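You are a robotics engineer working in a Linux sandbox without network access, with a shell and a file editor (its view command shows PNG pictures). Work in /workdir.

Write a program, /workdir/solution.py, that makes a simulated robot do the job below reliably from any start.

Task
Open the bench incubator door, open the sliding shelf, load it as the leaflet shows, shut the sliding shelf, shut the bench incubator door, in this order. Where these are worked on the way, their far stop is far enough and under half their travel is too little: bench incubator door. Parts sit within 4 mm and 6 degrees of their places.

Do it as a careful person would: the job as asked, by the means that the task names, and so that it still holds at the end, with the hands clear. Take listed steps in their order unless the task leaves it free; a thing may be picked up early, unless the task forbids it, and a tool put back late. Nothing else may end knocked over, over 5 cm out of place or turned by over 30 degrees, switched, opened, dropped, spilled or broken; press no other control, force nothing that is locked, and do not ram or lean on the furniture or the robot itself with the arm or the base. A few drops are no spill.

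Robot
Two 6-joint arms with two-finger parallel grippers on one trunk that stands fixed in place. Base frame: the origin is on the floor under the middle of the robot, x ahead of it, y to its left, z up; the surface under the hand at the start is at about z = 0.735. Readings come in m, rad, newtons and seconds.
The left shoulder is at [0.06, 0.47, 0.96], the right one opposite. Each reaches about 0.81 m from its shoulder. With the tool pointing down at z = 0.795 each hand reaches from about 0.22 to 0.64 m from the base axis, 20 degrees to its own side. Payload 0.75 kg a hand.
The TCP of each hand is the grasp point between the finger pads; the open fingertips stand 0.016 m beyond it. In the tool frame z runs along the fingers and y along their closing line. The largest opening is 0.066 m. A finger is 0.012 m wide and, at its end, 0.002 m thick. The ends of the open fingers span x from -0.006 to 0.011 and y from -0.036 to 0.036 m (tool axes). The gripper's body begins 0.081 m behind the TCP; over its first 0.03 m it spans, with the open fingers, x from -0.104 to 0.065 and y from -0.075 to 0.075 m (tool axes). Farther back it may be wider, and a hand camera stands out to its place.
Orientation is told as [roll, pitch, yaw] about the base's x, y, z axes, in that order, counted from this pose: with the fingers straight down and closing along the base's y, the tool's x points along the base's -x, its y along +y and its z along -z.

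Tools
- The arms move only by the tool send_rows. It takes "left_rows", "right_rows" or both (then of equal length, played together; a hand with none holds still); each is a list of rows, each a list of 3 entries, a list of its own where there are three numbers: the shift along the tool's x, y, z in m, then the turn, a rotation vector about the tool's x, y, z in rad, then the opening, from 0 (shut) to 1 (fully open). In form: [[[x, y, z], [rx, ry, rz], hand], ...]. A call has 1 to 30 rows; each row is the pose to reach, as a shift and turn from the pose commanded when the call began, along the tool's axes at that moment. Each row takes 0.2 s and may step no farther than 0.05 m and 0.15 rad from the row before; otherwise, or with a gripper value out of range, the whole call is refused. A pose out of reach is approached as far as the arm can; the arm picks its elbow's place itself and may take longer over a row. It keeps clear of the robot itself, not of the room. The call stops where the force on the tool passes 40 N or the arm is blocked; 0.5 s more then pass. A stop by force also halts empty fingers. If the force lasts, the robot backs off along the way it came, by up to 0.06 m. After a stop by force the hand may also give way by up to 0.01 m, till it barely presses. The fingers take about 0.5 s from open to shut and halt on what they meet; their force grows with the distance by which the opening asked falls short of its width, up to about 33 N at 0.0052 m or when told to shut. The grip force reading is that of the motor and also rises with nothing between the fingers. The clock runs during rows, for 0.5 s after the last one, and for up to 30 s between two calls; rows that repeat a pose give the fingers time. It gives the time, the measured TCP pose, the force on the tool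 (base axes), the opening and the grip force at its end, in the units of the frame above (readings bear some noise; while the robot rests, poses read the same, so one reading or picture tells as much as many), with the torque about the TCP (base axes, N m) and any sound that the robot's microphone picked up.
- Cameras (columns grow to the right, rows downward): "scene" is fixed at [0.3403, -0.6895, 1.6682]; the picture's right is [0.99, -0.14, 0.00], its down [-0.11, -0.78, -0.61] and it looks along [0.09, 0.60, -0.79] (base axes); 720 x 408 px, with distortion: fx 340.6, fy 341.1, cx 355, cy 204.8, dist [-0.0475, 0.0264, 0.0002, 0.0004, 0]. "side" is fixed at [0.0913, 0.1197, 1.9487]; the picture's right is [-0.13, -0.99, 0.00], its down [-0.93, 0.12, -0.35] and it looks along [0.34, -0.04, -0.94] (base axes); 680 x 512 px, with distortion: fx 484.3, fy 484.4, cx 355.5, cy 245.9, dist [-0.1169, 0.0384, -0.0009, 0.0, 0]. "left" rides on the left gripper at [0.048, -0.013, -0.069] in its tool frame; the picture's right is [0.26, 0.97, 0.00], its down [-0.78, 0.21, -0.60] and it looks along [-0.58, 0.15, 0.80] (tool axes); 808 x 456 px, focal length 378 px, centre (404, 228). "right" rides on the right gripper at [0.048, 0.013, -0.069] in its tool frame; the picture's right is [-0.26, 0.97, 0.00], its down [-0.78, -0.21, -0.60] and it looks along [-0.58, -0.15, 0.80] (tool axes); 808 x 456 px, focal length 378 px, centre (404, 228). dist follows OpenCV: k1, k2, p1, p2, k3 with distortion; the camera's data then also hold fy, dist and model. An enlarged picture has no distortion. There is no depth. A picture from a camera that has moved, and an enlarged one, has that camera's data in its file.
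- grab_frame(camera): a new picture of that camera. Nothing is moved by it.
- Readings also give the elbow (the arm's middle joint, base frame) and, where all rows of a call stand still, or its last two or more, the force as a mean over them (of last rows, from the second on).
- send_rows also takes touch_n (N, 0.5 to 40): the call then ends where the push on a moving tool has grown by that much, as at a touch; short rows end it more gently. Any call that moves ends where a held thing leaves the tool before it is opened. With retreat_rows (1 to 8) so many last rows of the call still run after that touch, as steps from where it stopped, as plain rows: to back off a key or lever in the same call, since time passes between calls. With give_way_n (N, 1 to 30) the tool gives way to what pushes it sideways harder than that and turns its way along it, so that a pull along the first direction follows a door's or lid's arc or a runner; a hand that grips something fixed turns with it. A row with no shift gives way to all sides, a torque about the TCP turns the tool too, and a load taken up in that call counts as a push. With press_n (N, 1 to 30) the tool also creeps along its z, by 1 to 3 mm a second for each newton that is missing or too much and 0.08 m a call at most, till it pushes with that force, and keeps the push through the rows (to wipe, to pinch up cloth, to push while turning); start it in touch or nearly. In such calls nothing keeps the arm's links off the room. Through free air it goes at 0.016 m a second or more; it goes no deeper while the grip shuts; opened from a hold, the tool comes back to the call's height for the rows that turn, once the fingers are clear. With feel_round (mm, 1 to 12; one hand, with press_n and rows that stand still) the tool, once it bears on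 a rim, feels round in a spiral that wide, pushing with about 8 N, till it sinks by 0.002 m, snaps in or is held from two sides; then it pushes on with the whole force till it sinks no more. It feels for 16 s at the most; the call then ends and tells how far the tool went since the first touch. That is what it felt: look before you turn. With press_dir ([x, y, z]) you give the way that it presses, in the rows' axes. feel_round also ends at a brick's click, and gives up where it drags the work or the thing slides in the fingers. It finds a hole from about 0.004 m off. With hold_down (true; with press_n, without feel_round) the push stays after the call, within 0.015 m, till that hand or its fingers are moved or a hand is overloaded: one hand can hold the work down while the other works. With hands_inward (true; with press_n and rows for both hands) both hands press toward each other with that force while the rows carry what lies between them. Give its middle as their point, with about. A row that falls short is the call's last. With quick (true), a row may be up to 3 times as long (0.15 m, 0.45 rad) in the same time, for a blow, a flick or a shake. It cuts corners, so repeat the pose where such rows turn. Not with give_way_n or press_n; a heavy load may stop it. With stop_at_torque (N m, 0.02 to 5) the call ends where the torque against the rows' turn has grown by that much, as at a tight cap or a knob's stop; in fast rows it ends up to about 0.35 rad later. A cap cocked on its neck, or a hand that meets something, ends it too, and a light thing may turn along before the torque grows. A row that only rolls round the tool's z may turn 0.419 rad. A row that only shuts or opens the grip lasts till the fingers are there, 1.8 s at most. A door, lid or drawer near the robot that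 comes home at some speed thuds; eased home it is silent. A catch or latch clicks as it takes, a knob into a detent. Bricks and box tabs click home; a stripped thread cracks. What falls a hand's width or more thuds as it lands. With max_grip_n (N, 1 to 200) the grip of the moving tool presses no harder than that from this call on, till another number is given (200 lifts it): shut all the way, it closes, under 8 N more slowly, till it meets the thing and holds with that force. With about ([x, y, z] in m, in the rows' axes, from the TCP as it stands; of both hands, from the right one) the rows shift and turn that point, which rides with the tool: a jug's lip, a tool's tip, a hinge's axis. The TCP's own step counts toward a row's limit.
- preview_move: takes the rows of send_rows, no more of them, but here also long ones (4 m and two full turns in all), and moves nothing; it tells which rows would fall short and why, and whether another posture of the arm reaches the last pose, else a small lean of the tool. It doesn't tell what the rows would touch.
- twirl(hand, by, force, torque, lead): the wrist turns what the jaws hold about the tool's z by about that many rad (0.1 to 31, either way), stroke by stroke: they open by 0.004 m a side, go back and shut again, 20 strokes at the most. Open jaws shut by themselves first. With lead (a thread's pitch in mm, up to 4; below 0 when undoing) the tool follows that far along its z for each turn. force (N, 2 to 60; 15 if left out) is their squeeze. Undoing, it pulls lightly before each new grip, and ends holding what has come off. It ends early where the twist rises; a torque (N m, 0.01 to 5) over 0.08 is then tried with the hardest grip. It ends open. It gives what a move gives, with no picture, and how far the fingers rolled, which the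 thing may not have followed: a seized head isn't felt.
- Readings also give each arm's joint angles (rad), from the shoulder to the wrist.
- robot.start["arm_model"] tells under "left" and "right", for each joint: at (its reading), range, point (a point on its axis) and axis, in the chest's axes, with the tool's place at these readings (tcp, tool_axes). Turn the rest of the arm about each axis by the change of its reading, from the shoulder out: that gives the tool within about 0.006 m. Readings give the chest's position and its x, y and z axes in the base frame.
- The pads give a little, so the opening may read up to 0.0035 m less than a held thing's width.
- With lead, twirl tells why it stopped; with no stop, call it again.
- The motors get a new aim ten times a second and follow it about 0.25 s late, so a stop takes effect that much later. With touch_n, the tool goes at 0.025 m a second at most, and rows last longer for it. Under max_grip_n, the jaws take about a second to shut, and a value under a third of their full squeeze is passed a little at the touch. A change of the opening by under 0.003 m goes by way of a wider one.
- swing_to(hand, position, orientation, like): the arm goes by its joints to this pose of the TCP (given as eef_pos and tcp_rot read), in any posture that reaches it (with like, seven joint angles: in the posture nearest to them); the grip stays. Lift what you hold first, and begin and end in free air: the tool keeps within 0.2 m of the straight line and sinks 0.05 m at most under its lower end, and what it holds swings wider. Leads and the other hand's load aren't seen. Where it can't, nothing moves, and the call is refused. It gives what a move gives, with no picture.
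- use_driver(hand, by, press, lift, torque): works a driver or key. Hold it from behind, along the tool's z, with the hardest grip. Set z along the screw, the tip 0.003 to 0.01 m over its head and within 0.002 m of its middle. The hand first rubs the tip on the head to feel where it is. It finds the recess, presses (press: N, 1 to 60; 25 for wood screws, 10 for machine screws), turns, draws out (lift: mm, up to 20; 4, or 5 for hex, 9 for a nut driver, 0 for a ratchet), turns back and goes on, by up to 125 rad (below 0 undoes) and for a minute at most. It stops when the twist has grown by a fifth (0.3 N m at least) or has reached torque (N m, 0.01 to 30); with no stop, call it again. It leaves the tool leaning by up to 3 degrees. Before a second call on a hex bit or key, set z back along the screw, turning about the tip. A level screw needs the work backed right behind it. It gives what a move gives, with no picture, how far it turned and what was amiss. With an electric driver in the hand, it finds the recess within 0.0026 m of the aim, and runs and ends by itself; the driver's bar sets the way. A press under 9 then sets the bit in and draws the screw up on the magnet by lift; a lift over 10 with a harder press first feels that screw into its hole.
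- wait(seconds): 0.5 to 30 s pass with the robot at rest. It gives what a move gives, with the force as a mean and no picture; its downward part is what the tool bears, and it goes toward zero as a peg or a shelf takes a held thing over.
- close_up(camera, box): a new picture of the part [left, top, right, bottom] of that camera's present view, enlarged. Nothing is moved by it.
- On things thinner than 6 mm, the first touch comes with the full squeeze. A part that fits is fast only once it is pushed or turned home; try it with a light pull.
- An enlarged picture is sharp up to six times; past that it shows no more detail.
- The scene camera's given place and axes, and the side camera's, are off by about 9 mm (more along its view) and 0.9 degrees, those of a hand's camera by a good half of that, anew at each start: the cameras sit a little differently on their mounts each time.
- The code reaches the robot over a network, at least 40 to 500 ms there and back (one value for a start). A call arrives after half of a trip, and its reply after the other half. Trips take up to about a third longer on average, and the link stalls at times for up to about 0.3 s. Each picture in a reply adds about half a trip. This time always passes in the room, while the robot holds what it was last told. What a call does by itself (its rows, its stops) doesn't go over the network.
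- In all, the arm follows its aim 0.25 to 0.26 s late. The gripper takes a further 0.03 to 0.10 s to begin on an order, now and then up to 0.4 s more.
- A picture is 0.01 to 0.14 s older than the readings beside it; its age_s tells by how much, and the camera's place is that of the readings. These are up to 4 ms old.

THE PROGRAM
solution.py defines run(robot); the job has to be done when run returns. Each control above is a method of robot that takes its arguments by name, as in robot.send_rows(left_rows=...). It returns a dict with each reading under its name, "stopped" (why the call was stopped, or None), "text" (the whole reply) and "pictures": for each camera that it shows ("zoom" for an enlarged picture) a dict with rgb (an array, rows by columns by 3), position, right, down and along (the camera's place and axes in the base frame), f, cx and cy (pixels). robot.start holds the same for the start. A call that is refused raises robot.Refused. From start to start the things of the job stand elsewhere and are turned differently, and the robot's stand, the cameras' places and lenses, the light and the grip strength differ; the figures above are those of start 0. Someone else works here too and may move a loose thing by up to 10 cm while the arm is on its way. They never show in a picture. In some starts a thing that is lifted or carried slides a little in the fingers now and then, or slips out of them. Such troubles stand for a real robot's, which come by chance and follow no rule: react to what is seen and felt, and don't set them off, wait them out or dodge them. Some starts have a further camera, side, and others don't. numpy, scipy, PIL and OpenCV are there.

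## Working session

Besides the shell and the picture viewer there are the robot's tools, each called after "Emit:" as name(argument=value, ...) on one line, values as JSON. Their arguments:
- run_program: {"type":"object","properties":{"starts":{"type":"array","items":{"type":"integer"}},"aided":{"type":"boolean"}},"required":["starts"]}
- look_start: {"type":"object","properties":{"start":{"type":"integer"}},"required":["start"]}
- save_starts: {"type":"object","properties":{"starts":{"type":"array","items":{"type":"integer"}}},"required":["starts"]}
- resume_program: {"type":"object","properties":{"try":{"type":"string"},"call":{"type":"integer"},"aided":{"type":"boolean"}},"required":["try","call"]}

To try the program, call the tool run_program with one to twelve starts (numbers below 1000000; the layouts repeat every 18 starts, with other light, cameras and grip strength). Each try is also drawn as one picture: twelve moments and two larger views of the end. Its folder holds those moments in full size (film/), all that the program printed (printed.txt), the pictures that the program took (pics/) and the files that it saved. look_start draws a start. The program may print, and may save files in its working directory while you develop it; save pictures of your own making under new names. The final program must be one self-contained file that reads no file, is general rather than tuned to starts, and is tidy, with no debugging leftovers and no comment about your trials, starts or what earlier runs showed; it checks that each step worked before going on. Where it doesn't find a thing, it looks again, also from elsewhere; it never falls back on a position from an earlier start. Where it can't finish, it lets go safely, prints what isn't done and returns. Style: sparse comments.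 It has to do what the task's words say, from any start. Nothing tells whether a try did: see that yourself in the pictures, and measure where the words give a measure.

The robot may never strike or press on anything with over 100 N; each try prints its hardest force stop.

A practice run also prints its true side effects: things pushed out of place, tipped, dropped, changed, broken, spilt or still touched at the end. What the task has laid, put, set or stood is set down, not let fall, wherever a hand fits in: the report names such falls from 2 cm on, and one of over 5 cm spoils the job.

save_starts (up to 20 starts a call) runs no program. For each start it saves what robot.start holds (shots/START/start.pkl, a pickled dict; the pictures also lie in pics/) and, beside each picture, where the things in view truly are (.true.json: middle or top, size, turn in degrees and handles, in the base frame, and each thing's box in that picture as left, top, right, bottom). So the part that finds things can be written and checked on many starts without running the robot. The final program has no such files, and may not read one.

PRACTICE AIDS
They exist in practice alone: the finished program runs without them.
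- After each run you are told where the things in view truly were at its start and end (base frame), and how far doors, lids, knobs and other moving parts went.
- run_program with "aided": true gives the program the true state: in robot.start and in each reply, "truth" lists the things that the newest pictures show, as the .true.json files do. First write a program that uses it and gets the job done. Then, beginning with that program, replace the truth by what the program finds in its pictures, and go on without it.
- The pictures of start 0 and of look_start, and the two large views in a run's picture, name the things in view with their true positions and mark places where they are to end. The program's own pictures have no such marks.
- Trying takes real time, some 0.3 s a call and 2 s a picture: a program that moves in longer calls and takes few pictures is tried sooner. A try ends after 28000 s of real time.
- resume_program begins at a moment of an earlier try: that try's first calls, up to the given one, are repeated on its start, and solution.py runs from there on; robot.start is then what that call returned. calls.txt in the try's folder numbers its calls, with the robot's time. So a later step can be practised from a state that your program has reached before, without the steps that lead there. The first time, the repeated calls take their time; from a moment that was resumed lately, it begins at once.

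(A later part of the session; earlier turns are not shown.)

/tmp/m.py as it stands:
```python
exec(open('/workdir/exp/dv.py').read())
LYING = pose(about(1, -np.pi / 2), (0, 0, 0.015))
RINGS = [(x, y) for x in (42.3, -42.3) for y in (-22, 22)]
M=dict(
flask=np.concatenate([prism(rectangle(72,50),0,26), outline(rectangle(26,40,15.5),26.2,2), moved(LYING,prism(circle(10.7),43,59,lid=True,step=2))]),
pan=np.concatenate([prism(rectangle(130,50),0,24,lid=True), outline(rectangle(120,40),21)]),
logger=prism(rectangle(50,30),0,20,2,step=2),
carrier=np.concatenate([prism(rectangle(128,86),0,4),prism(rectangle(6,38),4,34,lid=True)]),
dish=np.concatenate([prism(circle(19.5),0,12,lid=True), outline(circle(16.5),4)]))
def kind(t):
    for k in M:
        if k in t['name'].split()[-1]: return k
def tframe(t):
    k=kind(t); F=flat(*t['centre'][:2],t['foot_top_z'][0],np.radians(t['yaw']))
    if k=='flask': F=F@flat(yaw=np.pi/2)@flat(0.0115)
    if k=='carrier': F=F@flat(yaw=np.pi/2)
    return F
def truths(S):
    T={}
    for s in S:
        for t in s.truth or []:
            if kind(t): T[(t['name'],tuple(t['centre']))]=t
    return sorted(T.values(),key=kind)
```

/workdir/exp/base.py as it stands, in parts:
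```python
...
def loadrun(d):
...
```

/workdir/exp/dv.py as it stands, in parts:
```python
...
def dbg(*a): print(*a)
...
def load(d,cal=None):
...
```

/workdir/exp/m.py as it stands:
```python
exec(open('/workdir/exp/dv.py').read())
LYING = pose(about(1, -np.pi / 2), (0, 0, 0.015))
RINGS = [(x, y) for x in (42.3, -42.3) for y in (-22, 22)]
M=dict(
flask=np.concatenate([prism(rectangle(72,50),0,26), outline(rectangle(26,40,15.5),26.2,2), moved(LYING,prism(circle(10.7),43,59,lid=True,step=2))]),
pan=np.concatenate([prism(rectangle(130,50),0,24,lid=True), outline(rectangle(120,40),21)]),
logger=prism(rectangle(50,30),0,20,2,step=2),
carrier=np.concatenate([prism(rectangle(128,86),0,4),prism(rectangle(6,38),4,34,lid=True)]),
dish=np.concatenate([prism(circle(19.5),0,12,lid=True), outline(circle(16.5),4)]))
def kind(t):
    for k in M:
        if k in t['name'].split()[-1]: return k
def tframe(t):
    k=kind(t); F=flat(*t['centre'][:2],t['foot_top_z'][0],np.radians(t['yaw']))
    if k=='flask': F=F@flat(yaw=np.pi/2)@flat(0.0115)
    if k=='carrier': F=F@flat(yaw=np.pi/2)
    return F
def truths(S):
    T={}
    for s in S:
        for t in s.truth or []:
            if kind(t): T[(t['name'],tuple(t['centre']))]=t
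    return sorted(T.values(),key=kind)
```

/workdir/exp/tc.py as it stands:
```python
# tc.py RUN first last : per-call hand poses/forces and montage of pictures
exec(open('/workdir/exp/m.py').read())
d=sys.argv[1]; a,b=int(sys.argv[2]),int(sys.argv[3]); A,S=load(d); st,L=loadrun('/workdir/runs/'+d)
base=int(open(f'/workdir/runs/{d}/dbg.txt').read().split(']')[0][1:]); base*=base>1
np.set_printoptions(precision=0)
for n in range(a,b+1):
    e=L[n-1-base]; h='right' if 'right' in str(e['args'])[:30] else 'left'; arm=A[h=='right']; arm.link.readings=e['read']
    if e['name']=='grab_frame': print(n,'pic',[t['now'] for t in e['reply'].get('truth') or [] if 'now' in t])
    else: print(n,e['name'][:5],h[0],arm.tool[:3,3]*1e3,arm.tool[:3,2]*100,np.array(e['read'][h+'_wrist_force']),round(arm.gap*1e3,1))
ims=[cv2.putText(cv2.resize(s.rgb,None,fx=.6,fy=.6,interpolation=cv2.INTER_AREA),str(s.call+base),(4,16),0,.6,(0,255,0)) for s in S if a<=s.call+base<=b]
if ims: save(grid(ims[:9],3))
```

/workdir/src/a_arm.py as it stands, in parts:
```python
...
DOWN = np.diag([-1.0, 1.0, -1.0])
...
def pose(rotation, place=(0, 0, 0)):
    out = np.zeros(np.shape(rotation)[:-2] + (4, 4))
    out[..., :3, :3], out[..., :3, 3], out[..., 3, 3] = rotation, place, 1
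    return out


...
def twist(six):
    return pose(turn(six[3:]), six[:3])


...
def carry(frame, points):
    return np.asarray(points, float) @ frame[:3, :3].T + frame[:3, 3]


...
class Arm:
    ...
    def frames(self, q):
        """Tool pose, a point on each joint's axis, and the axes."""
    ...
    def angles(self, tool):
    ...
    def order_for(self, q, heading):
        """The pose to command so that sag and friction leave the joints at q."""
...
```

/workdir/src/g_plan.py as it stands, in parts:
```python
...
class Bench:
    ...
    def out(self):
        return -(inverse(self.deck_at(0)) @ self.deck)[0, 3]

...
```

```bash
cd /workdir; ./lg 020_start4 | cut -c1-170; cat /tmp/m1 | grep -v '^[0-9]*s \|search' | cut -c1-200
```

```text
[202] resumed /workdir/runs/019_start4/state_202_473.1.pkl 473.1
[206] ==== STEP 5 loading a pan t 476.6 cpu 1
[206] MOVE pan left 11 (50, 0, 12, 0, 0, 0.0, 0.0) [372.8 600.6] (([421.3, 139.6]), 1.57)
[210] fit pan 1 0.75 103 [1.3 -0.2 0.4 0. -0. -4.3] off [0.5, -0.2, -1.0] 0.5deg tilt0
[212] fit pan 2 0.76 179 [-0.1 0. 0. 0. 0. -0.5] off [0.6, -0.2, -1.0] 0.5deg tilt0
[213] reach [-2.4 -0.4 -0.8]
[214] reach [-0.5 -0.3 -0.9]
[215] gripped pan 0.0491 0.05
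[217] load pan 0.68 74 [-1.1 0.6 0.2 -0.5 7.3 -5.8] 0.0491 [1.2, 0.6, -1.6] 0.6deg tilt0
[222] load pan 0.78 74 [0.8 0. -0.1 -0.8 -7.6 -1.4] 0.0491 [-0.1, 0.6, -0.4] 0.4deg tilt1
[224] down -0.0981
[227] MOVE pan left 0 (2.4, 64, 24, 0.52, 1, 1.6, 0.0) [421.7 139.] None
[231] fit pan 1 0.87 108 [0.3 0.8 1.3 17.3 -4. -4.3] off [-0.1, -0.5, 0.6] 0.1deg tilt0
[233] MISSES? blue flask 0.32 120 [-0.1 -0.2 0.2] [0.2, 0.1, 0.3] 0.1deg tilt0
[233] fit pan 2 0.75 133 [0. 0.1 -1. -4.6 3.2 2.] off [0.1, -0.6, -0.3] 0.2deg tilt0
[234] reach [2.6 0.5 2.2]
[235] reach [2.6 0.6 2.1]
[237] gripped pan 0.0021 0.0024
[239] MISSES? blue flask 0.26 108 [-0.1 -0.2 0.2] [0.2, 0.1, 0.3] 0.1deg tilt0
[239] load pan 0.82 42 [-0.9 0.1 0.5 -59.4 42.7 15.8] 0.0022 [0.1, -1.2, 0.2] 0.0deg tilt4
[240] reach [0.2 0.8 -4.4]
[241] reach [-0.1 1. -0.9]
[242] MISSES? blue flask 0.28 95 [-0.1 -0.2 0.2] [0.2, 0.1, 0.3] 0.1deg tilt0
[242] load pan 0.76 41 [0. 0. -0.2 25.2 7.7 16.2] 0.0022 [-1.7, -0.5, 1.7] -1.3deg tilt3
[242] !!!! RETRY the hand has no room to set the pan down as it is held
[245] load pan 0.74 41 [0. 0. -0.1 -2.1 1.2 1.6] 0.0022 [-1.5, -1.0, 1.1] -1.8deg tilt3
[250] load pan 0.56 42 [-5.4 -0.4 -1.7 -41.6 -10.9 -15.6] 0.0022 [-1.8, 3.6, 4.6] 0.6deg tilt4
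[253] down 2.6346
[258] MOVE pan left 7 (50, 0, 12, 0, 0, 0.0, 0.0) [377.7 601.1] (([421.3, 139.6]), 1.57)
[261] fit pan 1 0.73 108 [0.2 -4.2 -3.2 -0. 0. -17.1] off [-0.6, -0.2, -0.1] -0.5deg tilt0
[263] fit pan 2 0.78 184 [0.1 0.1 -0.8 -0. -0. -1.6] off [-0.6, -0.1, -0.9] -0.6deg tilt0
[264] reach [-2.6 1.7 -1.5]
[265] reach [-1.6 0.7 -1.7]
[267] gripped pan 0.0492 0.05
[269] load pan 0.77 74 [-2.2 0.8 0.7 1.1 21.8 -5.4] 0.0492 [1.7, 0.8, -1.3] 0.6deg tilt0
[274] load pan 0.73 72 [3.1 -0.7 -1.5 0.1 -10.6 0.1] 0.0492 [0.4, -0.8, 0.4] 0.1deg tilt1
[277] down 1.0823
[280] MOVE pan left 0 (2.4, 64, 24, 0.52, 1, 1.6, 0.0) [420.1 139.2] None
[284] fit pan 1 0.91 108 [1.7 -0.4 0.7 0.9 -4.1 -3.4] off [0.1, -0.4, 1.3] -0.1deg tilt0
[286] fit pan 2 0.75 136 [-0.5 0.2 -1.4 12. 7.2 -0.9] off [0.0, -0.8, -0.1] -0.2deg tilt0
[287] reach [1.1 0.7 2.6]
[288] reach [1.2 0.7 2.5]
[290] gripped pan 0.0023 0.0024
[292] MISSES? blue flask 0.27 111 [-0.1 -0.2 0.2] [0.2, 0.1, 0.3] 0.1deg tilt0
[292] load pan 0.83 41 [-0.5 0.1 0.5 -61.2 39.3 20.7] 0.0023 [-0.9, -1.3, 1.1] 0.2deg tilt4
[293] reach [0.7 1.5 -3.8]
[294] reach [0.3 1.5 -2.]
[295] MISSES? blue flask 0.27 98 [-0.1 -0.2 0.2] [0.2, 0.1, 0.3] 0.1deg tilt0
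[295] load pan 0.85 41 [0. 0. -0.1 -9. 0.2 -0.1] 0.0023 [-0.3, -0.8, 1.1] 0.0deg tilt3
[296] reach [-0.1 0.4 0.6]
[297] load pan 0.85 41 [0. 0. 0. -5.1 0.5 -0.6] 0.0023 [0.3, -1.2, 0.3] 0.9deg tilt3
[298] reach [-1.3 -2.5 2.]
[299] reach [-1.1 -1.8 0.2]
[300] load pan 0.81 41 [-0.1 -0. 0.1 0.1 -1.4 3.4] 0.0023 [0.2, -0.8, 0.6] 0.5deg tilt3
[301] reach [-1.2 0.4 -0.5]
[302] load pan 0.82 41 [0. 0. -0.1 -3.4 -0.6 0.1] 0.0023 [-0.6, -0.4, 0.8] 0.4deg tilt3
[304] load pan 0.75 42 [-0. -0. 0.1 -0.8 5. 1.5] 0.0023 [0.5, -0.9, 1.0] 0.6deg tilt3
[304] deck 0.31 66 [1.1 -0.1 0. 0. -0. -0.] [0. 0.2 -0.5]
[304] aim [-2.3 -2.3 -0.2 -0.4] [0. 5. 0. -16.9 -5.5 13.5]
[305] aim [-0.9 -0.5 -0.2 -0.2] [0. 5.2 0. -5.5 -0.8 5.6]
[306] aim [-0.3 -0.7 0.1 -0.1] [0. 5.2 0. -2.5 -2.5 2.3]
[307] aim [-0.2 -0. -0.1 -0.] [0. 5.8 0. -1.2 0.3 0.8]
[308] dipped 0.012 [-0.7 -0. 1.8]
[309] lowered [0.2 -1.1 1.2]
[319] CHECK 0.79 212 [0.6 -0.2 -1.6 -2.6 4.9 -7.3] [0.5, -0.6, -0.9] -0.4deg tilt0 seat [0.2, -0.3, -0.5] 0.0deg tilt0 err [0.3 -0.4 -0.4] 0.4948
[320] ==== STEP 6 loading a logger t 683.1 cpu 6
[320] MOVE logger right 84 (50, 0, 15, 0.25, 0, 1.6, 0.0) [331.2 -395.9] (([265., -25.]), 0.0)
[323] fit logger 1 0.8 160 [0.4 0. -0.1 0. -0. 2.6] off [-0.1, -0.8, 0.6] 0.6deg tilt0
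[325] fit logger 2 0.8 320 [0. 0. 0.1 0. -0. -1.2] off [-0.1, -0.8, 0.7] 0.6deg tilt0
[326] reach [-1.9 0. -0.3]
[327] gripped logger 0.0486 0.05
[329] load logger 0.71 156 [0.2 -0.1 -0.1 -0.4 -8.3 -0.8] 0.0486 [-0.1, -0.3, 0.9] 0.5deg tilt0
[334] load logger 0.64 156 [0.1 0. -0.3 -0.9 -0.4 -1.] 0.0486 [0.6, -0.3, 0.7] 0.1deg tilt0
[336] down 0.6897
[339] MOVE logger left 46 (50, 0, 15, 0.75, 0, 1.6, 0.0) [265.9 -24.2] None
[344] fit logger 1 0.77 160 [-0.2 0.6 -0.5 -0. 0. 1.] off [-0.1, -0.4, 0.1] 0.1deg tilt0
[348] fit logger 2 0.54 320 [0.1 0.2 -1.8 -0. 0. 1.1] off [-0.0, -0.2, -1.7] 0.2deg tilt0
[349] reach [0.7 1.3 -0.3]
[350] gripped logger 0.0489 0.05
[352] load logger 0.43 165 [0.1 -0.2 3.2 -2. 88.8 2.1] 0.0489 [0.3, -1.3, -3.9] 0.5deg tilt1
[353] REPLY ['stopped in row 3 (left hand): the force on the tool passed its limit at 40 N (the readings are from after the stop); the commanded pose is now the measured 
[353] !!!! RETRY the left arm was stopped: stopped in row 3 (left hand): the force on the tool passed its limit at 40 N (the readings are from after the stop); the comman
[357] load logger 0.42 165 [-0.1 -0.1 0.2 -0.7 0. 1.2] 0.0489 [0.9, -1.8, -3.7] 0.1deg tilt2
[362] load logger 0.65 149 [2.1 0.5 -4. -1.3 -117.1 -0.1] 0.0489 [-0.3, 0.4, 0.3] -0.3deg tilt5
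[362] !!!! RETRY the hand has no room to set the logger down as it is held
[365] load logger 0.63 149 [0. 0. -0. -0.8 1.5 -1.1] 0.0489 [0.5, 0.2, 0.0] -0.3deg tilt5
[369] load logger 0.66 147 [-0.1 -0. -0.3 0.1 27. 0.5] 0.0489 [-0.4, -0.4, -0.2] 0.5deg tilt1
[371] down 0.2656
[375] MOVE logger left 25 (50, 0, 15, 0.75, 0, 1.6, 0.0) [336.6 548.9] None
[379] fit logger 1 0.76 161 [-0.6 0.6 -0.2 0. -0. 0.6] off [0.1, -0.9, -0.0] -0.3deg tilt0
[382] fit logger 2 0.73 321 [0. -0.2 -0.2 0. 0. -0.] off [-0.0, -0.9, -0.2] -0.3deg tilt0
[383] reach [1. 1.3 1.]
[384] gripped logger 0.0488 0.05
[386] load logger 0.64 156 [0.2 0.2 -0.2 -1.4 -2.7 2.1] 0.0488 [-0.2, -0.4, 0.6] 0.2deg tilt0
[391] load logger 0.56 159 [-0.5 0. 0.6 0.4 -31.6 -1.8] 0.0488 [-0.1, -0.0, 0.6] -0.1deg tilt2
[393] load logger 0.48 160 [-0.1 0. 0.2 -2.2 8.4 0.2] 0.0488 [0.4, 0.3, 0.0] -0.1deg tilt0
[393] deck 0.3 44 [-2.6 -0.5 -0. -0. 0. 0.] [-1.1 -0.2 -0.5]
[393] aim [1.2 -0.2 1.1 0.1] [0. 10.9 0. 12. 0.2 -12.7]
[394] aim [-0.3 0.5 -0.3 -0.] [0. 10.3 0. -4. 1.9 5.8]
[395] aim [1. -1.2 0.9 -0.2] [0. 10.8 0. 11.2 -4.4 -7.6]
[396] aim [-2. 0.8 -1.9 0.2] [0. 11.5 0. -21.6 2.2 16.4]
[397] aim [1.3 -0.3 1.2 -0.1] [0. 11.5 0. 13.4 -0.2 -10.6]
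[399] dipped 0.011 [1.7 -1.4 8.8]
[401] load logger 0.5 160 [0. -0. -0. -1.5 -1.6 -0.4] 0.0488 [-0.4, -0.5, 0.5] 0.1deg tilt1
[401] deck 0.34 45 [-2.7 -1.1 0. 0. -0. 0.] [-1.4 -0.8 -0.5]
[401] aim [0.7 -0.9 0.6 -0.] [0. 11.1 0. 7.7 -3.4 -8.9]
[402] aim [-0.9 1. -0.8 0.2] [0. 11.5 0. -9.6 4.2 7.4]
[403] aim [-0.2 -1.1 -0.2 -0.1] [0. 11.5 0. -1.3 -4.9 -0.8]
[404] aim [0.2 0.9 0.2 -0.1] [0. 12.4 0. 2. 4. 4.9]
[405] aim [0.2 0.4 0.1 0.4] [0. 12.6 0. 1.4 2.2 -9.6]
[406] dipped 0.011 [2. -1.2 9.1]
[408] load logger 0.47 160 [-0.1 0. 0.2 -1.5 9.5 -0.5] 0.0488 [0.1, 0.2, 0.2] 0.0deg tilt1
[408] deck 0.34 44 [-2.2 -0.2 0. 0. -0. 0.] [-1.4 0.1 -0.5]
[408] aim [2.2 -2.1 2.1 0.] [0. 8.4 0. 24.6 -7.3 -29.6]
[409] aim [0.3 0.8 0.3 0.2] [0. 9.8 0. 2.4 3.7 -5.1]
[410] aim [0.3 0.2 0.3 0.2] [0. 9.4 0. 2.5 1.4 -5.5]
[411] dipped 0.011 [-1.6 -1.3 1.1]
[412] lowered [1. -1.4 0.9]
[422] CHECK 0.63 338 [1.3 -0.5 -0.1 2.6 8.4 1.3] [0.2, -0.7, 0.3] -0.0deg tilt0 seat [-1.5, -0.6, -0.5] 0.0deg tilt0 err [1.7 -0.1 0.8] 1.1578
[423] ==== STEP 7 loading a carrier t 890.8 cpu 18
[423] MOVE carrier right 21 (6, 0, 20, 0, 0, 1.6, 0.0) [508.4 -228.3] (([255., 25.]), 1.57)
[427] fit carrier 1 0.86 144 [0.3 -0. -0.3 -0. -0. 0.5] off [0.5, -0.5, 0.0] 0.0deg tilt0
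[431] fit carrier 2 0.77 203 [0. -0.1 0.8 -0. -0. 1.1] off [0.4, -0.7, 0.8] 0.1deg tilt0
[432] reach [-5.3 1.7 -5.3]
[433] reach [-3.8 0.6 -6.6]
[434] !!!! RETRY something is in the way of the right hand
[447] SEEK carrier [508.5 -228.7] 4 [(([508.6, -228.5, 735.2]), 0.73, 510, '[0.5, -0.5, 0.2] 0.0deg tilt0'), (([416.2, -93.8, 877.9]), 0.38, 96, '[-92.4, 133.9, 142.9] 37
[447] MOVE carrier right 21 (6, 0, 20, 0, 0, 1.6, 0.0) [508.6 -228.5] (([255., 25.]), 1.57)
[450] fit carrier 1 0.8 130 [0.4 0.4 -0.1 -0. -0. -2.1] off [-0.0, -0.4, 0.1] -0.1deg tilt0
[453] fit carrier 2 0.61 190 [-0.3 -0.1 0.7 0. 0. 3.9] off [0.3, -0.6, 0.8] 0.1deg tilt0
[454] reach [-4. 0. -6.8]
[455] reach [-4.6 -0.5 -8.2]
[456] !!!! RETRY something is in the way of the right hand
[470] SEEK carrier [508.4 -228.6] 4 [(([508.5, -228.5, 735.3]), 0.83, 530, '[0.4, -0.5, 0.3] -0.0deg tilt0'), (([598.5, -79.9, 756.2]), 0.55, 83, '[89.9, 148.5, 21.2] 48.
[470] MOVE carrier right 21 (6, 0, 20, 0, 0, 1.6, 0.0) [508.5 -228.5] (([255., 25.]), 1.57)
[472] fit carrier 1 0.87 136 [-0.1 0.1 0.1 0. 0. -0.1] off [0.4, -0.6, 0.5] -0.0deg tilt0
[475] fit carrier 2 0.81 197 [-0.1 -0. 0.4 0. 0. 0.] off [0.5, -0.7, 0.8] -0.0deg tilt0
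[476] reach [-4.4 0.7 -6.6]
[477] reach [-4.7 0.6 -6.3]
[478] !!!! RETRY something is in the way of the right hand
[492] SEEK carrier [508.6 -228.7] 4 [(([508.6, -228.3, 735.4]), 0.8, 548, '[0.5, -0.3, 0.4] -0.0deg tilt0'), (([598.3, -79.5, 759.2]), 0.4, 106, '[89.7, 148.8, 24.2] 48.3
[492] MOVE carrier right 21 (6, 0, 20, 0, 0, 1.6, 0.0) [508.6 -228.3] (([255., 25.]), 1.57)
[494] fit carrier 1 0.85 136 [-0.1 0.3 0.1 0. 0. -0.2] off [0.4, -0.7, 0.6] -0.0deg tilt0
[498] fit carrier 2 0.78 197 [-0.1 -0. 0.2 0. 0. 0.1] off [0.5, -0.8, 0.8] -0.0deg tilt0
[499] reach [-5. 1.1 -6.1]
[500] reach [-4.8 -0.1 -6.7]
[501] !!!! RETRY something is in the way of the right hand
[516] SEEK carrier [508.6 -228.8] 4 [(([508.5, -228.5, 735.2]), 0.74, 532, '[0.5, -0.4, 0.2] 0.0deg tilt0')]
[516] MOVE carrier right 21 (6, 0, 20, 0, 0, 1.6, 0.0) [508.5 -228.5] (([255., 25.]), 1.57)
[518] fit carrier 1 0.83 141 [0.2 -0.4 0.6 0. 0. -0.2] off [0.3, -0.9, 0.8] 0.0deg tilt0
[520] fit carrier 2 0.75 204 [0.1 0.1 0.2 -0. -0. 2.6] off [0.4, -0.9, 1.0] 0.2deg tilt0
[521] reach [-3.7 -1.1 -4.5]
[522] reach [-4.3 -0.9 -6.2]
[523] !!!! RETRY something is in the way of the right hand
[524] ==== STEP 8 END t 1125.3 cpu 35
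[524] cpu 34.5955
['<module>', 'whole', 'fill', 'bring', 'travel', 'L']
[-0.4  -0.02  2.72 -1.88  0.24  1.31] [0.3  0.32 0.82] [ 0.36 -0.4  -0.85] [-0.93 -0.18 -0.31] False
  up [16.7 30.  30.  30.  30.  30.  30.  30.  30. ] [0 1 1 1 1 1 1 1 1]
  free 253 conn 0 jumps 0
[-1.13  0.69  1.04  0.18  0.88 -1.29] [ 0.35 -0.09  0.94] [ 0.34 -0.41 -0.85] [-0.94 -0.15 -0.31] True
  up [20.77 20.77 30.   30.   30.   30.   30.   30.   30.  ] [1 1 1 1 1 0 0 0 0]
  free 272 conn 220 jumps 0
2 no free way for the left arm {'rows': 4716, 'pics': 116, 'moves': 19, 'worst': np.float64(201.07664080630337), 'margin': 0.02} 64
['<module>', 'whole', 'fill', 'bring', 'travel', 'L']
[-0.53 -0.11  2.81  2.12  0.14 -2.96] [0.29 0.36 0.82] [ 0.49 -0.14 -0.86] [-0.84 -0.36 -0.42] False
  up [23.03 30.   30.   30.   30.   30.   30.   30.   30.  ] [0 0 1 1 1 1 1 1 1]
  free 259 conn 0 jumps 1
[-1.15  0.58  1.22  0.37  0.93 -1.38] [ 0.35 -0.05  0.94] [ 0.43 -0.27 -0.86] [-0.9  -0.13 -0.42] True
  up [20.77 20.77 30.   30.   30.   30.   30.   30.   30.  ] [1 1 1 1 1 1 0 0 0]
  free 257 conn 226 jumps 0
10 no free way for the left arm {'rows': 5065, 'pics': 120, 'moves': 20, 'worst': np.float64(136.13788976867292), 'margin': 0.008} 69
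['<module>', 'whole', 'fill', 'bring', 'travel', 'L']
[-0.5  -0.04  2.74 -2.21  0.18  1.49] [0.29 0.31 0.82] [ 0.38 -0.37 -0.85] [-0.92 -0.25 -0.31] False
  up [21.77 30.   30.   30.   30.   30.   30.   30.   30.  ] [0 0 1 1 1 1 1 1 1]
  free 249 conn 0 jumps 0
[-1.13  0.69  1.04  0.18  0.87 -1.29] [ 0.35 -0.09  0.94] [ 0.34 -0.41 -0.85] [-0.94 -0.15 -0.31] True
  up [20.77 20.77 30.   30.   30.   30.   30.   30.   30.  ] [1 1 1 1 1 0 0 0 0]
  free 255 conn 222 jumps 0
12 no free way for the left arm {'rows': 4517, 'pics': 112, 'moves': 18, 'worst': np.float64(200.86583440107012), 'margin': 0.02} 59
8 ok {'rows': 5385, 'pics': 126, 'moves': 19, 'worst': np.float64(76.50330417297195), 'margin': 0.02} 44
```

```bash
cd /workdir; export OMP_NUM_THREADS=1; python3 exp/tc.py 020_start4 346 357; cp v/a.png v/b.png; python3 exp/tc.py 020_start4 428 436; ls runs/020_start4/film; python3 - <<'E'
import cv2, numpy as np
a=cv2.imread('/workdir/v/a.png'); b=cv2.imread('/workdir/v/b.png'); w=max(a.shape[1],b.shape[1])
cv2.imwrite('/workdir/v/c.png',np.vstack([np.pad(x,((0,0),(0,w-x.shape[1]),(0,0))) for x in (b,a)]))
E
```

```text
346 send_ l [263. -42. 841.] [ -3. -72. -69.] [-3.  7.  7.] 66.1
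347 send_ l [260. -22. 789.] [ -0. -68. -73.] [ 3. -2.  5.] 66.1
348 pic [79.8, 0.1984]
349 send_ l [267. -12. 754.] [  0. -68. -73.] [ 2. -3.  4.] 66.1
350 send_ l [266. -12. 754.] [  0. -68. -73.] [-0. -1.  5.] 48.9
351 send_ l [265.  -8. 761.] [ -0. -67. -75.] [ 11. -23. -25.] 48.9
352 pic [79.8, 0.199]
353 send_ l [261.  -7. 760.] [ -1. -66. -75.] [-4.  2. -0.] 48.9
354 swing l [261.  -7. 760.] [ -1. -66. -75.] [-0.  0. -4.] 48.9
355 send_ l [261.  -7. 760.] [ -1. -66. -75.] [-0. -0. -3.] 48.9
356 send_ l [262. -17. 788.] [ -0. -66. -75.] [-0.  2. -9.] 48.9
357 pic [80.0, 0.2014]
428 send_ r [ 518. -241.  810.] [   4.   -2. -100.] [-18.  -8.   2.] 19.8
429 send_ r [ 520. -243.  802.] [   2.   -4. -100.] [-18.  -9.   2.] 19.8
430 send_ r [ 510. -224.  797.] [  -0.   -1. -100.] [-5. -4.  4.] 19.8
431 pic [79.9, 0.1979]
432 send_ r [ 506. -225.  762.] [  -1.   -0. -100.] [3. 2. 6.] 19.8
433 send_ r [ 507. -226.  761.] [  -1.   -0. -100.] [-0.  0.  4.] 19.8
434 send_ r [ 508. -227.  761.] [  -1.   -0. -100.] [4. 3. 1.] 19.8
435 send_ l [ 269.  451. 1050.] [  -0.   -0. -100.] [-1. -1. -2.] 65.6
436 send_ r [ 508. -227.  761.] [  -1.   -0. -100.] [3. 1. 1.] 19.8
00_0s.png
01_48s.png
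02_80s.png
03_126s.png
04_200s.png
05_284s.png
06_356s.png
07_496s.png
08_691s.png
09_902s.png
10_1008s.png
11_1125s.png
```

View /workdir/runs/020_start4/film.png

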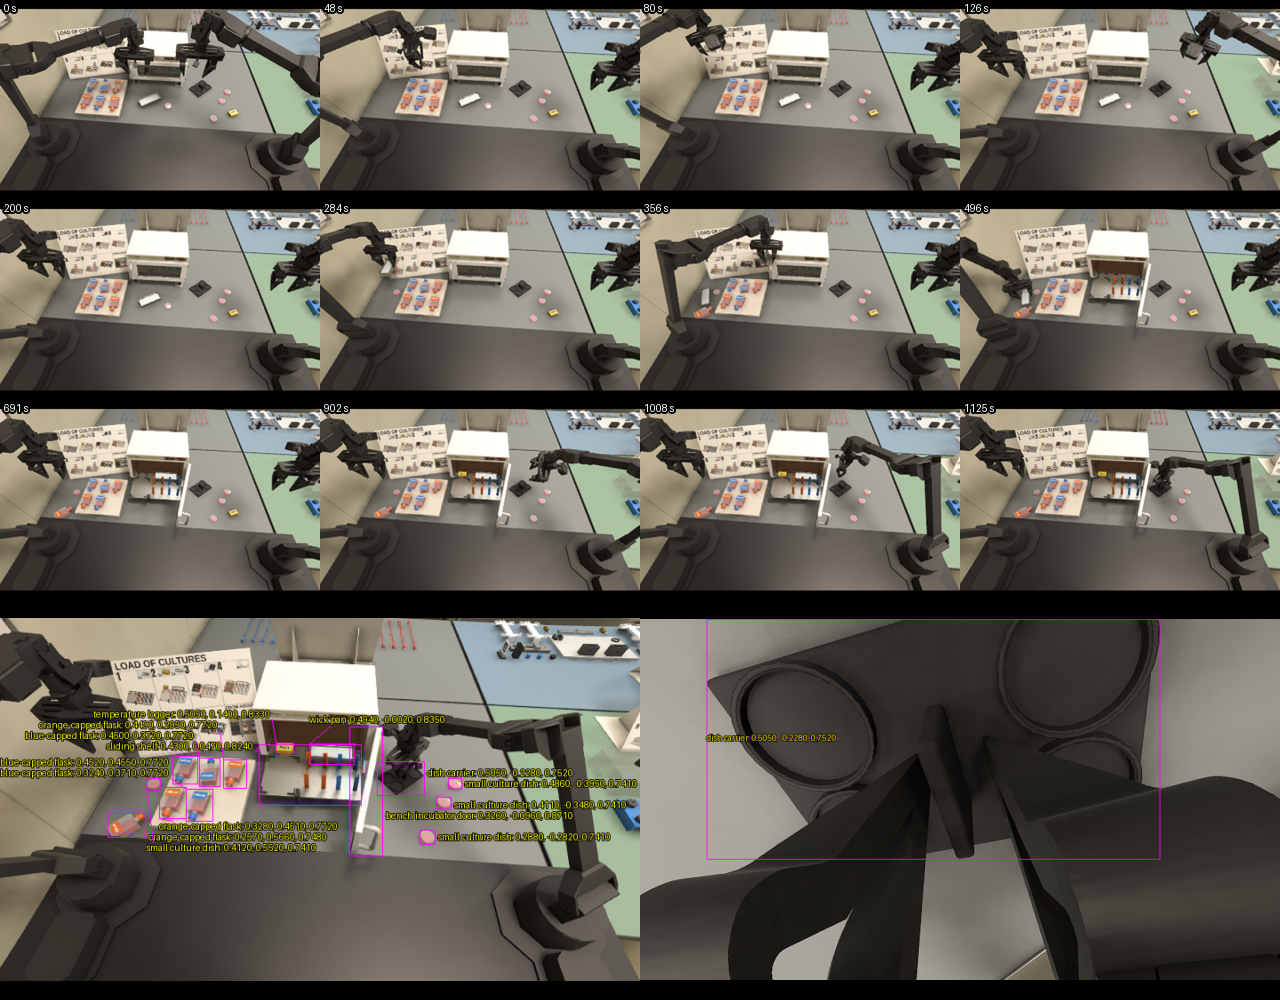

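```bash
cd /workdir; cat exp/dv.py | head -60; cat > exp/tj.py <<'E'
# tj.py RUN first last : joint readings minus joint orders (mrad)
exec(open('/workdir/exp/m.py').read())
def orders(d):
    A,S=load(d); st,L=loadrun('/workdir/runs/'+d)
    base=int(open(f'/workdir/runs/{d}/dbg.txt').read().split(']')[0][1:]); base*=base>1
    O={}; out=[]
    for n,e in enumerate(L,base+1):
        a=e['args']
        if e['name']=='swing_to': O[a['hand']]=pose(Rotation.from_euler('xyz',a['orientation']).as_matrix()@DOWN,a['position'])
        if e['name']=='send_rows':
            h='left' if 'left_rows' in a else 'right'; arm=A[h=='right']; arm.link.readings=e['read']
            P=[O[h]]+[O[h]@twist(np.r_[r[0],r[1]]) for r in a[h+'_rows']]; O[h]=P[-1]
            if not e['reply'].get('stopped'): out.append((n,arm,arm.angles(np.array(P))+arm.offsets,arm.q,arm.gap,a[h+'_rows'][-1][2]))
    return out
if __name__=='__main__':
  np.set_printoptions(precision=0,linewidth=200); last=None
  for n,arm,Q,q,*_ in orders(sys.argv[1]):
    if int(sys.argv[2])<=n<=int(sys.argv[3]):
        arm.trim=np.zeros(6); mid=arm.angles(arm.order_for(q,np.zeros(6)))+arm.offsets; fr=arm.angles(arm.order_for(q,np.ones(6)))+arm.offsets-mid
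        print(n,len(Q)-1,'dq',(q-last)*1e3,'order-mid',(Q[-1]-mid)*1e3,'fr',fr[1:2]*1e3,np.round(q,2).tolist() if n==int(sys.argv[3]) else '')
    last=q
E
export OMP_NUM_THREADS=1; python3 exp/tj.py 020_start4 429 434;  python3 exp/tj.py 020_start4 452 456; python3 exp/tj.py 020_start4 392 412; python3 exp/tj.py 020_start4 303 309
```

```text
import sys,glob,pickle,os,time,json
sys.path.insert(0,'/workdir/exp')
from base import loadrun
for f in sorted(glob.glob('/workdir/src/[a-y]_*.py')): exec(compile(open(f).read(),f,'exec'))
np.set_printoptions(precision=2,suppress=True,linewidth=190)
def dbg(*a): print(*a)
def off(*a): return ''
class FR:
    def __init__(s,st): s.start=st
def mkarms(st):
    link=Link(FR(st)); return link,[Arm(link,h) for h in ('left','right')]
def start(s=4): return pickle.load(open(f'/workdir/shots/{s}/start.pkl','rb'))
def load(d,cal=None):
    d=glob.glob(f'/workdir/runs/{d}')[0]; st,L=loadrun(d)
    if 'arm_model' not in st or 'left' not in st['pictures'] or 'right' not in st['pictures']: st=start(4)
    link,A=mkarms(st); f=cal or d+'/cal.pkl'
    if os.path.exists(f):
        c=pickle.load(open(f,'rb'))
        for a in A: a.offsets,a.mount,a.given_mount=c[a.name]
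    S=[]
    for n,e in enumerate(L):
        for c,p in e['reply']['pictures'].items():
            if e['args']['camera'] not in ('left','right'): continue
            link.readings=e['read']; s=Shot(A[e['args']['camera']=='right'],p); s.truth=e['reply'].get('truth'); s.call=n+1; s.file=p['file']; S.append(s)
    return A,S
def cat(ims,ax=1):
    m=max(i.shape[1-ax] for i in ims)
    return np.concatenate([np.pad(i,((0,(m-i.shape[0])*ax),(0,(m-i.shape[1])*(1-ax)),(0,0))) for i in ims],ax)
def grid(ims,n): return cat([cat(ims[i:i+n]) for i in range(0,len(ims),n)],0)
def save(im,n='a'): cv2.imwrite(f'/workdir/v/{n}.png',im[...,::-1])
def ortho(p,F,ax,val,a,b,res,g=0.01,gam=1):
    o=[[1,2],[0,2],[1,0]][ax]
    A=np.arange(a[0],a[1],res*np.sign(a[1]-a[0])); B=np.arange(b[0],b[1],res*np.sign(b[1]-b[0]))
    X=np.zeros((len(B),len(A),3)); X[...,ax]=val; X[...,o[0]]=A[None]; X[...,o[1]]=B[:,None]
    u=p.project(carry(F,X)).astype(np.float32); im=cv2.remap((255*(p.rgb/255.)**gam).astype(np.uint8),u[...,0],u[...,1],cv2.INTER_CUBIC); G=im.copy()
    for V,k in ((A,0),(B,1)):
        for t in np.arange(np.ceil(V.min()/g),V.max()/g)*g:
            i=int(np.abs(V-t).argmin())
            if k: G[i]=(0,255,0); cv2.putText(im,f'{t*1e3:.0f}',(0,i-1),0,.35,(0,255,255))
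            else: G[:,i]=(0,255,0); cv2.putText(im,f'{t*1e3:.0f}',(i+1,9),0,.35,(0,255,255))
    return cv2.addWeighted(im,.8,G,.2,0)
def visible(shot,edges,blockers=join()):
    facing = (edges[:, 2:4] * (shot.eye - edges[:, :1])).sum(2) > 0
    seen = edges[np.where(edges[:, 4, 0] > 0, facing[:, 0] != facing[:, 1], facing.any(1))]
    seen = seen[shot.shows(seen[:, 0], blockers)]
    ac=unit(np.cross(seen[:,1],unit(seen[:,0]-shot.eye))); ac*=np.where((ac*(seen[:,2]+seen[:,3])).sum(1,keepdims=True)<0,-1,1)
    return shot.project(seen[:,0]+ac*seen[:,4,1:2])
def overlay(shot,edges,size=400,blockers=join(),full=False,gam=.8):
    u=visible(shot,edges,blockers); al=shot.project(edges[:,0])
    if full or not len(u): c=np.array([404,228.]); k=size/808; W,H=size,size*456//808
    else:
        al=np.clip(al,0,[808,456]); c=(al.min(0)+al.max(0))/2; k=size/(np.ptp(al,axis=0).max()*1.25+10); W=H=size
    M=np.array([[k,0,W/2-k*c[0]],[0,k,H/2-k*c[1]]]); im=cv2.warpAffine((255*(shot.rgb/255.)**gam).astype(np.uint8),M,(W,H),flags=cv2.INTER_CUBIC)
    for p in u*k+M[:,2]: cv2.circle(im,tuple((p*16).astype(int)),12,(0,255,0),-1,cv2.LINE_AA,4)
    return im
429 4 dq [  -1.   32.  -33.  -11.   27. -122.] order-mid [-4. 12. -7. -5.  4. -4.] fr [22.] 
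430 4 dq [26. 10. -3. 43. -3. 37.] order-mid [-3. 12.  2.  7. -4. -2.] fr [22.] 
432 5 dq [ -0.  58.  22.   8. -71. -10.] order-mid [-4. 15.  3. -1. -5.  0.] fr [22.] 
433 2 dq [-3.  3. -1. -1. -6. -0.] order-mid [-6.  7. -1. -2.  0.  3.] fr [22.] 
434 2 dq [-3. -0.  0.  0. -1. -0.] order-mid [-5.  1. -5. -4.  5.  5.] fr [22.] [0.5, 0.81, 1.33, 0.0, 1.01, -0.24]
452 8 dq [  20.   47.  -50.  -48.   38. -421.] order-mid [ 1. 14. -7. -5.  1. -3.] fr [22.] 
454 5 dq [  1.  65.  15.  -2. -75.  -6.] order-mid [-4. 11.  5. -3. -3. -1.] fr [22.] 
455 2 dq [ 1.  4. -2. -3.  4.  3.] order-mid [-8. -1.  4.  0. -6. -3.] fr [22.] 
456 2 dq [-3.  0. -1.  2. -6. -3.] order-mid [-7. -9.  4.  0. -2. -0.] fr [22.] [0.5, 0.82, 1.32, -0.0, 1.01, -0.24]
392 7 dq [  -9.   48.   28.  144.  -35. -165.] order-mid [-2. 21.  7. -1. -1.  4.] fr [21.] 
394 8 dq [ -0.   1.   0.  18.  -1. -20.] order-mid [ 0. -1. -0. -6.  1.  8.] fr [21.] 
395 8 dq [  0.  -0.  -1. -18.   7.  16.] order-mid [ 0. -0.  1.  8. -4. -3.] fr [21.] 
396 8 dq [  0.  -0.  -1.  30.  -6. -20.] order-mid [  0.   0.   2. -11.  -2.  10.] fr [21.] 
397 8 dq [ -1.   0.   0. -32.   3.  24.] order-mid [ 1. -0.  2. -0. -4.  2.] fr [21.] 
398 8 dq [ 0. -1.  0.  9. -3. -6.] order-mid [ 0.  1.  1.  4. -1. -3.] fr [21.] 
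399 5 dq [  0.  11.  -3.  11.   0. -10.] order-mid [ 0. 37.  5. -8. -1.  6.] fr [21.] 
400 3 dq [  4.  -9.  -7. -53.   6.  52.] order-mid [  4. -23.  -4.   3.   0.   1.] fr [21.] 
402 8 dq [  2.  -2.  -1.   5. -11.  -6.] order-mid [-2.  1.  3.  2.  4. -1.] fr [21.] 
403 8 dq [ -1.   1.  -2. -11.  12.  13.] order-mid [-1.  0.  5.  4. -4. -7.] fr [21.] 
404 8 dq [-1.  0. -1.  0. -6. -8.] order-mid [ 0.  0.  6.  2. -3.  0.] fr [21.] 
405 8 dq [ 1. -1.  1.  0. -1. 14.] order-mid [-1.  1.  5.  4.  2. -9.] fr [21.] 
406 5 dq [ -1.  11.  -3.  17.   3. -20.] order-mid [  0.  38.   7. -13.  -2.  11.] fr [21.] 
407 3 dq [-4. -8. 15.  4.  5. -7.] order-mid [ -2. -24.   8.  -1.  -0.   3.] fr [21.] 
409 8 dq [ -1.  -1.   2.  31. -11. -34.] order-mid [ 1.  1.  3. -5.  0.  5.] fr [21.] 
410 8 dq [ 0.  0. -0. -2.  2.  2.] order-mid [ 1.  1.  4. -0.  3. -2.] fr [21.] 
411 4 dq [-4. 20. -2.  4.  0. -5.] order-mid [ 5. 26.  5. -4.  2.  3.] fr [21.] 
412 3 dq [  7.   4. -11. -21.  -4.  17.] order-mid [ 6. 25. -2. -9. -5.  9.] fr [21.] [-0.84, 0.58, 1.68, 1.1, 0.62, 1.46]
303 3 dq [  8.  15.   0.   2. -18.  -3.] order-mid [ 0. 16. 16.  2. -8. -7.] fr [23.] 
305 8 dq [  1.  -0.   0. -14.  -5.   9.] order-mid [-0. -3.  1. -2.  1. -4.] fr [23.] 
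306 8 dq [-0. -0.  0. -2.  2.  2.] order-mid [ 0. -3.  1. -5. -1. -1.] fr [23.] 
307 8 dq [ 0. -1.  1. -1. -4.  1.] order-mid [-0. -2. -1. -7.  0.  1.] fr [23.] 
308 3 dq [-1. 16. -4. -3.  3. -1.] order-mid [ 1. 23.  4. -4. -3.  2.] fr [23.] 
309 3 dq [ -6.  -6.  26.  42. -33. -40.] order-mid [ -3. -21.   9.  -3.  -5.  -2.] fr [23.] [-0.86, 0.72, 1.26, 0.53, 0.78, -1.17]
```

```bash
cd /workdir; cat > exp/fr.py <<'E'
exec(open('/workdir/exp/tj.py').read().split("if __name__")[0])
np.set_printoptions(precision=1,linewidth=200)
def torque(arm,q):
    tool, points, axes = arm.frames(q)
    weights = ((2, 7.8, (points[1] + points[2]) / 2), (3, 8.8, (points[2] + points[3]) / 2),(5, 8.8, carry(tool, [-0.01, 0, -0.11])))
    t=np.zeros(6)
    for j,w,p in weights: t[:j]+=(axes*np.cross(p-points,[0,0,-w])).sum(1)[:j]
    return t
D={}
for d in sys.argv[1:]:
    last={}
    for n,arm,Q,q,gap,op in orders(d):
        if arm.name in last and len(Q)>4:
            D.setdefault((d.split('_')[1],arm.name),[]).append((Q[-1]-q,Q[-1]-Q[-3],q-last[arm.name],torque(arm,q),q,np.full(6,op==0),Q[-1]-Q[-4]))
        last[arm.name]=q
pickle.dump(D,open('/tmp/fr.pkl','wb'))
for j in range(6):
    for k,v in D.items():
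        v=np.array(v); e,m,dq,t,q,ld=v[:,:6,j].T; ok=(np.abs(m)>.002)&(m*dq>0)&(np.abs(dq)>.02)&(ld==0); s=np.sign(m)
        X=np.c_[-t,s,s*np.abs(t),np.ones(len(t))][ok] if j in(1,2,3,4) else np.c_[s][ok]; y=e[ok]*1e3; w=np.ones(len(y))
        for _ in range(5): c=np.linalg.lstsq(X*w[:,None],y*w,rcond=None)[0]; r=y-X@c; w=1/np.sqrt(1+(r/3)**2)
        print(j,k,ok.sum(),c,'mad',round(1.48*np.median(np.abs(r)),1),'t',np.percentile(t,[5,95]))
E
OMP_NUM_THREADS=1 python3 exp/fr.py 019_start4 020_start4 019_start6 019_start17
```

```text
0 ('start4', 'left') 56 [2.6] mad 2.2 t [0. 0.]
0 ('start4', 'right') 46 [3.3] mad 2.0 t [0. 0.]
0 ('start6', 'left') 40 [3.1] mad 1.5 t [0. 0.]
0 ('start6', 'right') 52 [2.5] mad 1.7 t [0. 0.]
0 ('start17', 'left') 34 [2.1] mad 2.3 t [0. 0.]
0 ('start17', 'right') 23 [3.2] mad 1.7 t [0. 0.]
1 ('start4', 'left') 91 [ 2.7  8.2  1.7 -2.9] mad 2.3 t [3.6 9. ]
1 ('start4', 'right') 62 [4.  8.7 1.4 2.7] mad 3.8 t [2.4 9.2]
1 ('start6', 'left') 46 [ 2.8  6.8  1.4 -2.2] mad 3.0 t [2.1 9. ]
1 ('start6', 'right') 92 [ 2.7 11.9  1.  -2. ] mad 2.4 t [4.9 8.1]
1 ('start17', 'left') 45 [ 3.   8.5  1.7 -1.9] mad 1.5 t [2.2 9. ]
1 ('start17', 'right') 28 [ 2.8  9.6  1.5 -2.7] mad 1.8 t [2.1 8.4]
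2 ('start4', 'left') 78 [1.8 5.  0.8 0.3] mad 3.2 t [1.9 4.1]
2 ('start4', 'right') 57 [-0.1  9.9 -0.9 -9.1] mad 4.4 t [2.9 4.1]
2 ('start6', 'left') 38 [ -1.2   6.2   0.1 -10.5] mad 2.4 t [2.1 4.1]
2 ('start6', 'right') 47 [ 0.7  4.8  0.6 -3.1] mad 2.8 t [2.7 4. ]
2 ('start17', 'left') 34 [ 4.1  3.4  0.9 10.2] mad 2.9 t [2.3 4.1]
2 ('start17', 'right') 25 [ 1.   0.7  1.6 -3.3] mad 2.2 t [2.6 4.1]
3 ('start4', 'left') 77 [10.5  1.3  5.8 -0.9] mad 2.3 t [-0.4  0.2]
3 ('start4', 'right') 46 [21.3  3.  -5.2 -1.7] mad 2.5 t [-0.3  0.3]
3 ('start6', 'left') 40 [ 5.4  2.2  3.4 -0.2] mad 2.9 t [-0.5  0.2]
3 ('start6', 'right') 56 [3.6 2.1 3.8 0.7] mad 2.2 t [-0.2  0. ]
3 ('start17', 'left') 30 [14.4  2.4 -3.7 -0.1] mad 2.1 t [-0.4  0.2]
3 ('start17', 'right') 17 [-26.7   2.3  40.2   1.3] mad 1.3 t [-0.2  0.3]
4 ('start4', 'left') 96 [2.3 4.3 0.9 0.1] mad 3.1 t [-0.4  0.2]
4 ('start4', 'right') 56 [-2.5  4.  -6.   1.5] mad 3.4 t [-0.1  0.2]
4 ('start6', 'left') 37 [  5.6   4.2 -11.3  -0.2] mad 2.3 t [-0.3  0.2]
4 ('start6', 'right') 88 [-5.8  2.5 23.8 -1.2] mad 3.4 t [-0.1  0.1]
4 ('start17', 'left') 35 [ 5.9  2.1  6.4 -0. ] mad 2.1 t [-0.1  0.2]
4 ('start17', 'right') 18 [-8.1  3.4 19.  -0.6] mad 2.0 t [-0.1  0.2]
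5 ('start4', 'left') 86 [3.9] mad 3.4 t [0. 0.]
5 ('start4', 'right') 57 [4.7] mad 4.6 t [0. 0.]
5 ('start6', 'left') 43 [4.5] mad 3.3 t [0. 0.]
5 ('start6', 'right') 76 [5.4] mad 2.9 t [0. 0.]
5 ('start17', 'left') 38 [2.7] mad 2.7 t [0. 0.]
5 ('start17', 'right') 22 [3.8] mad 3.1 t [0. 0.]
```

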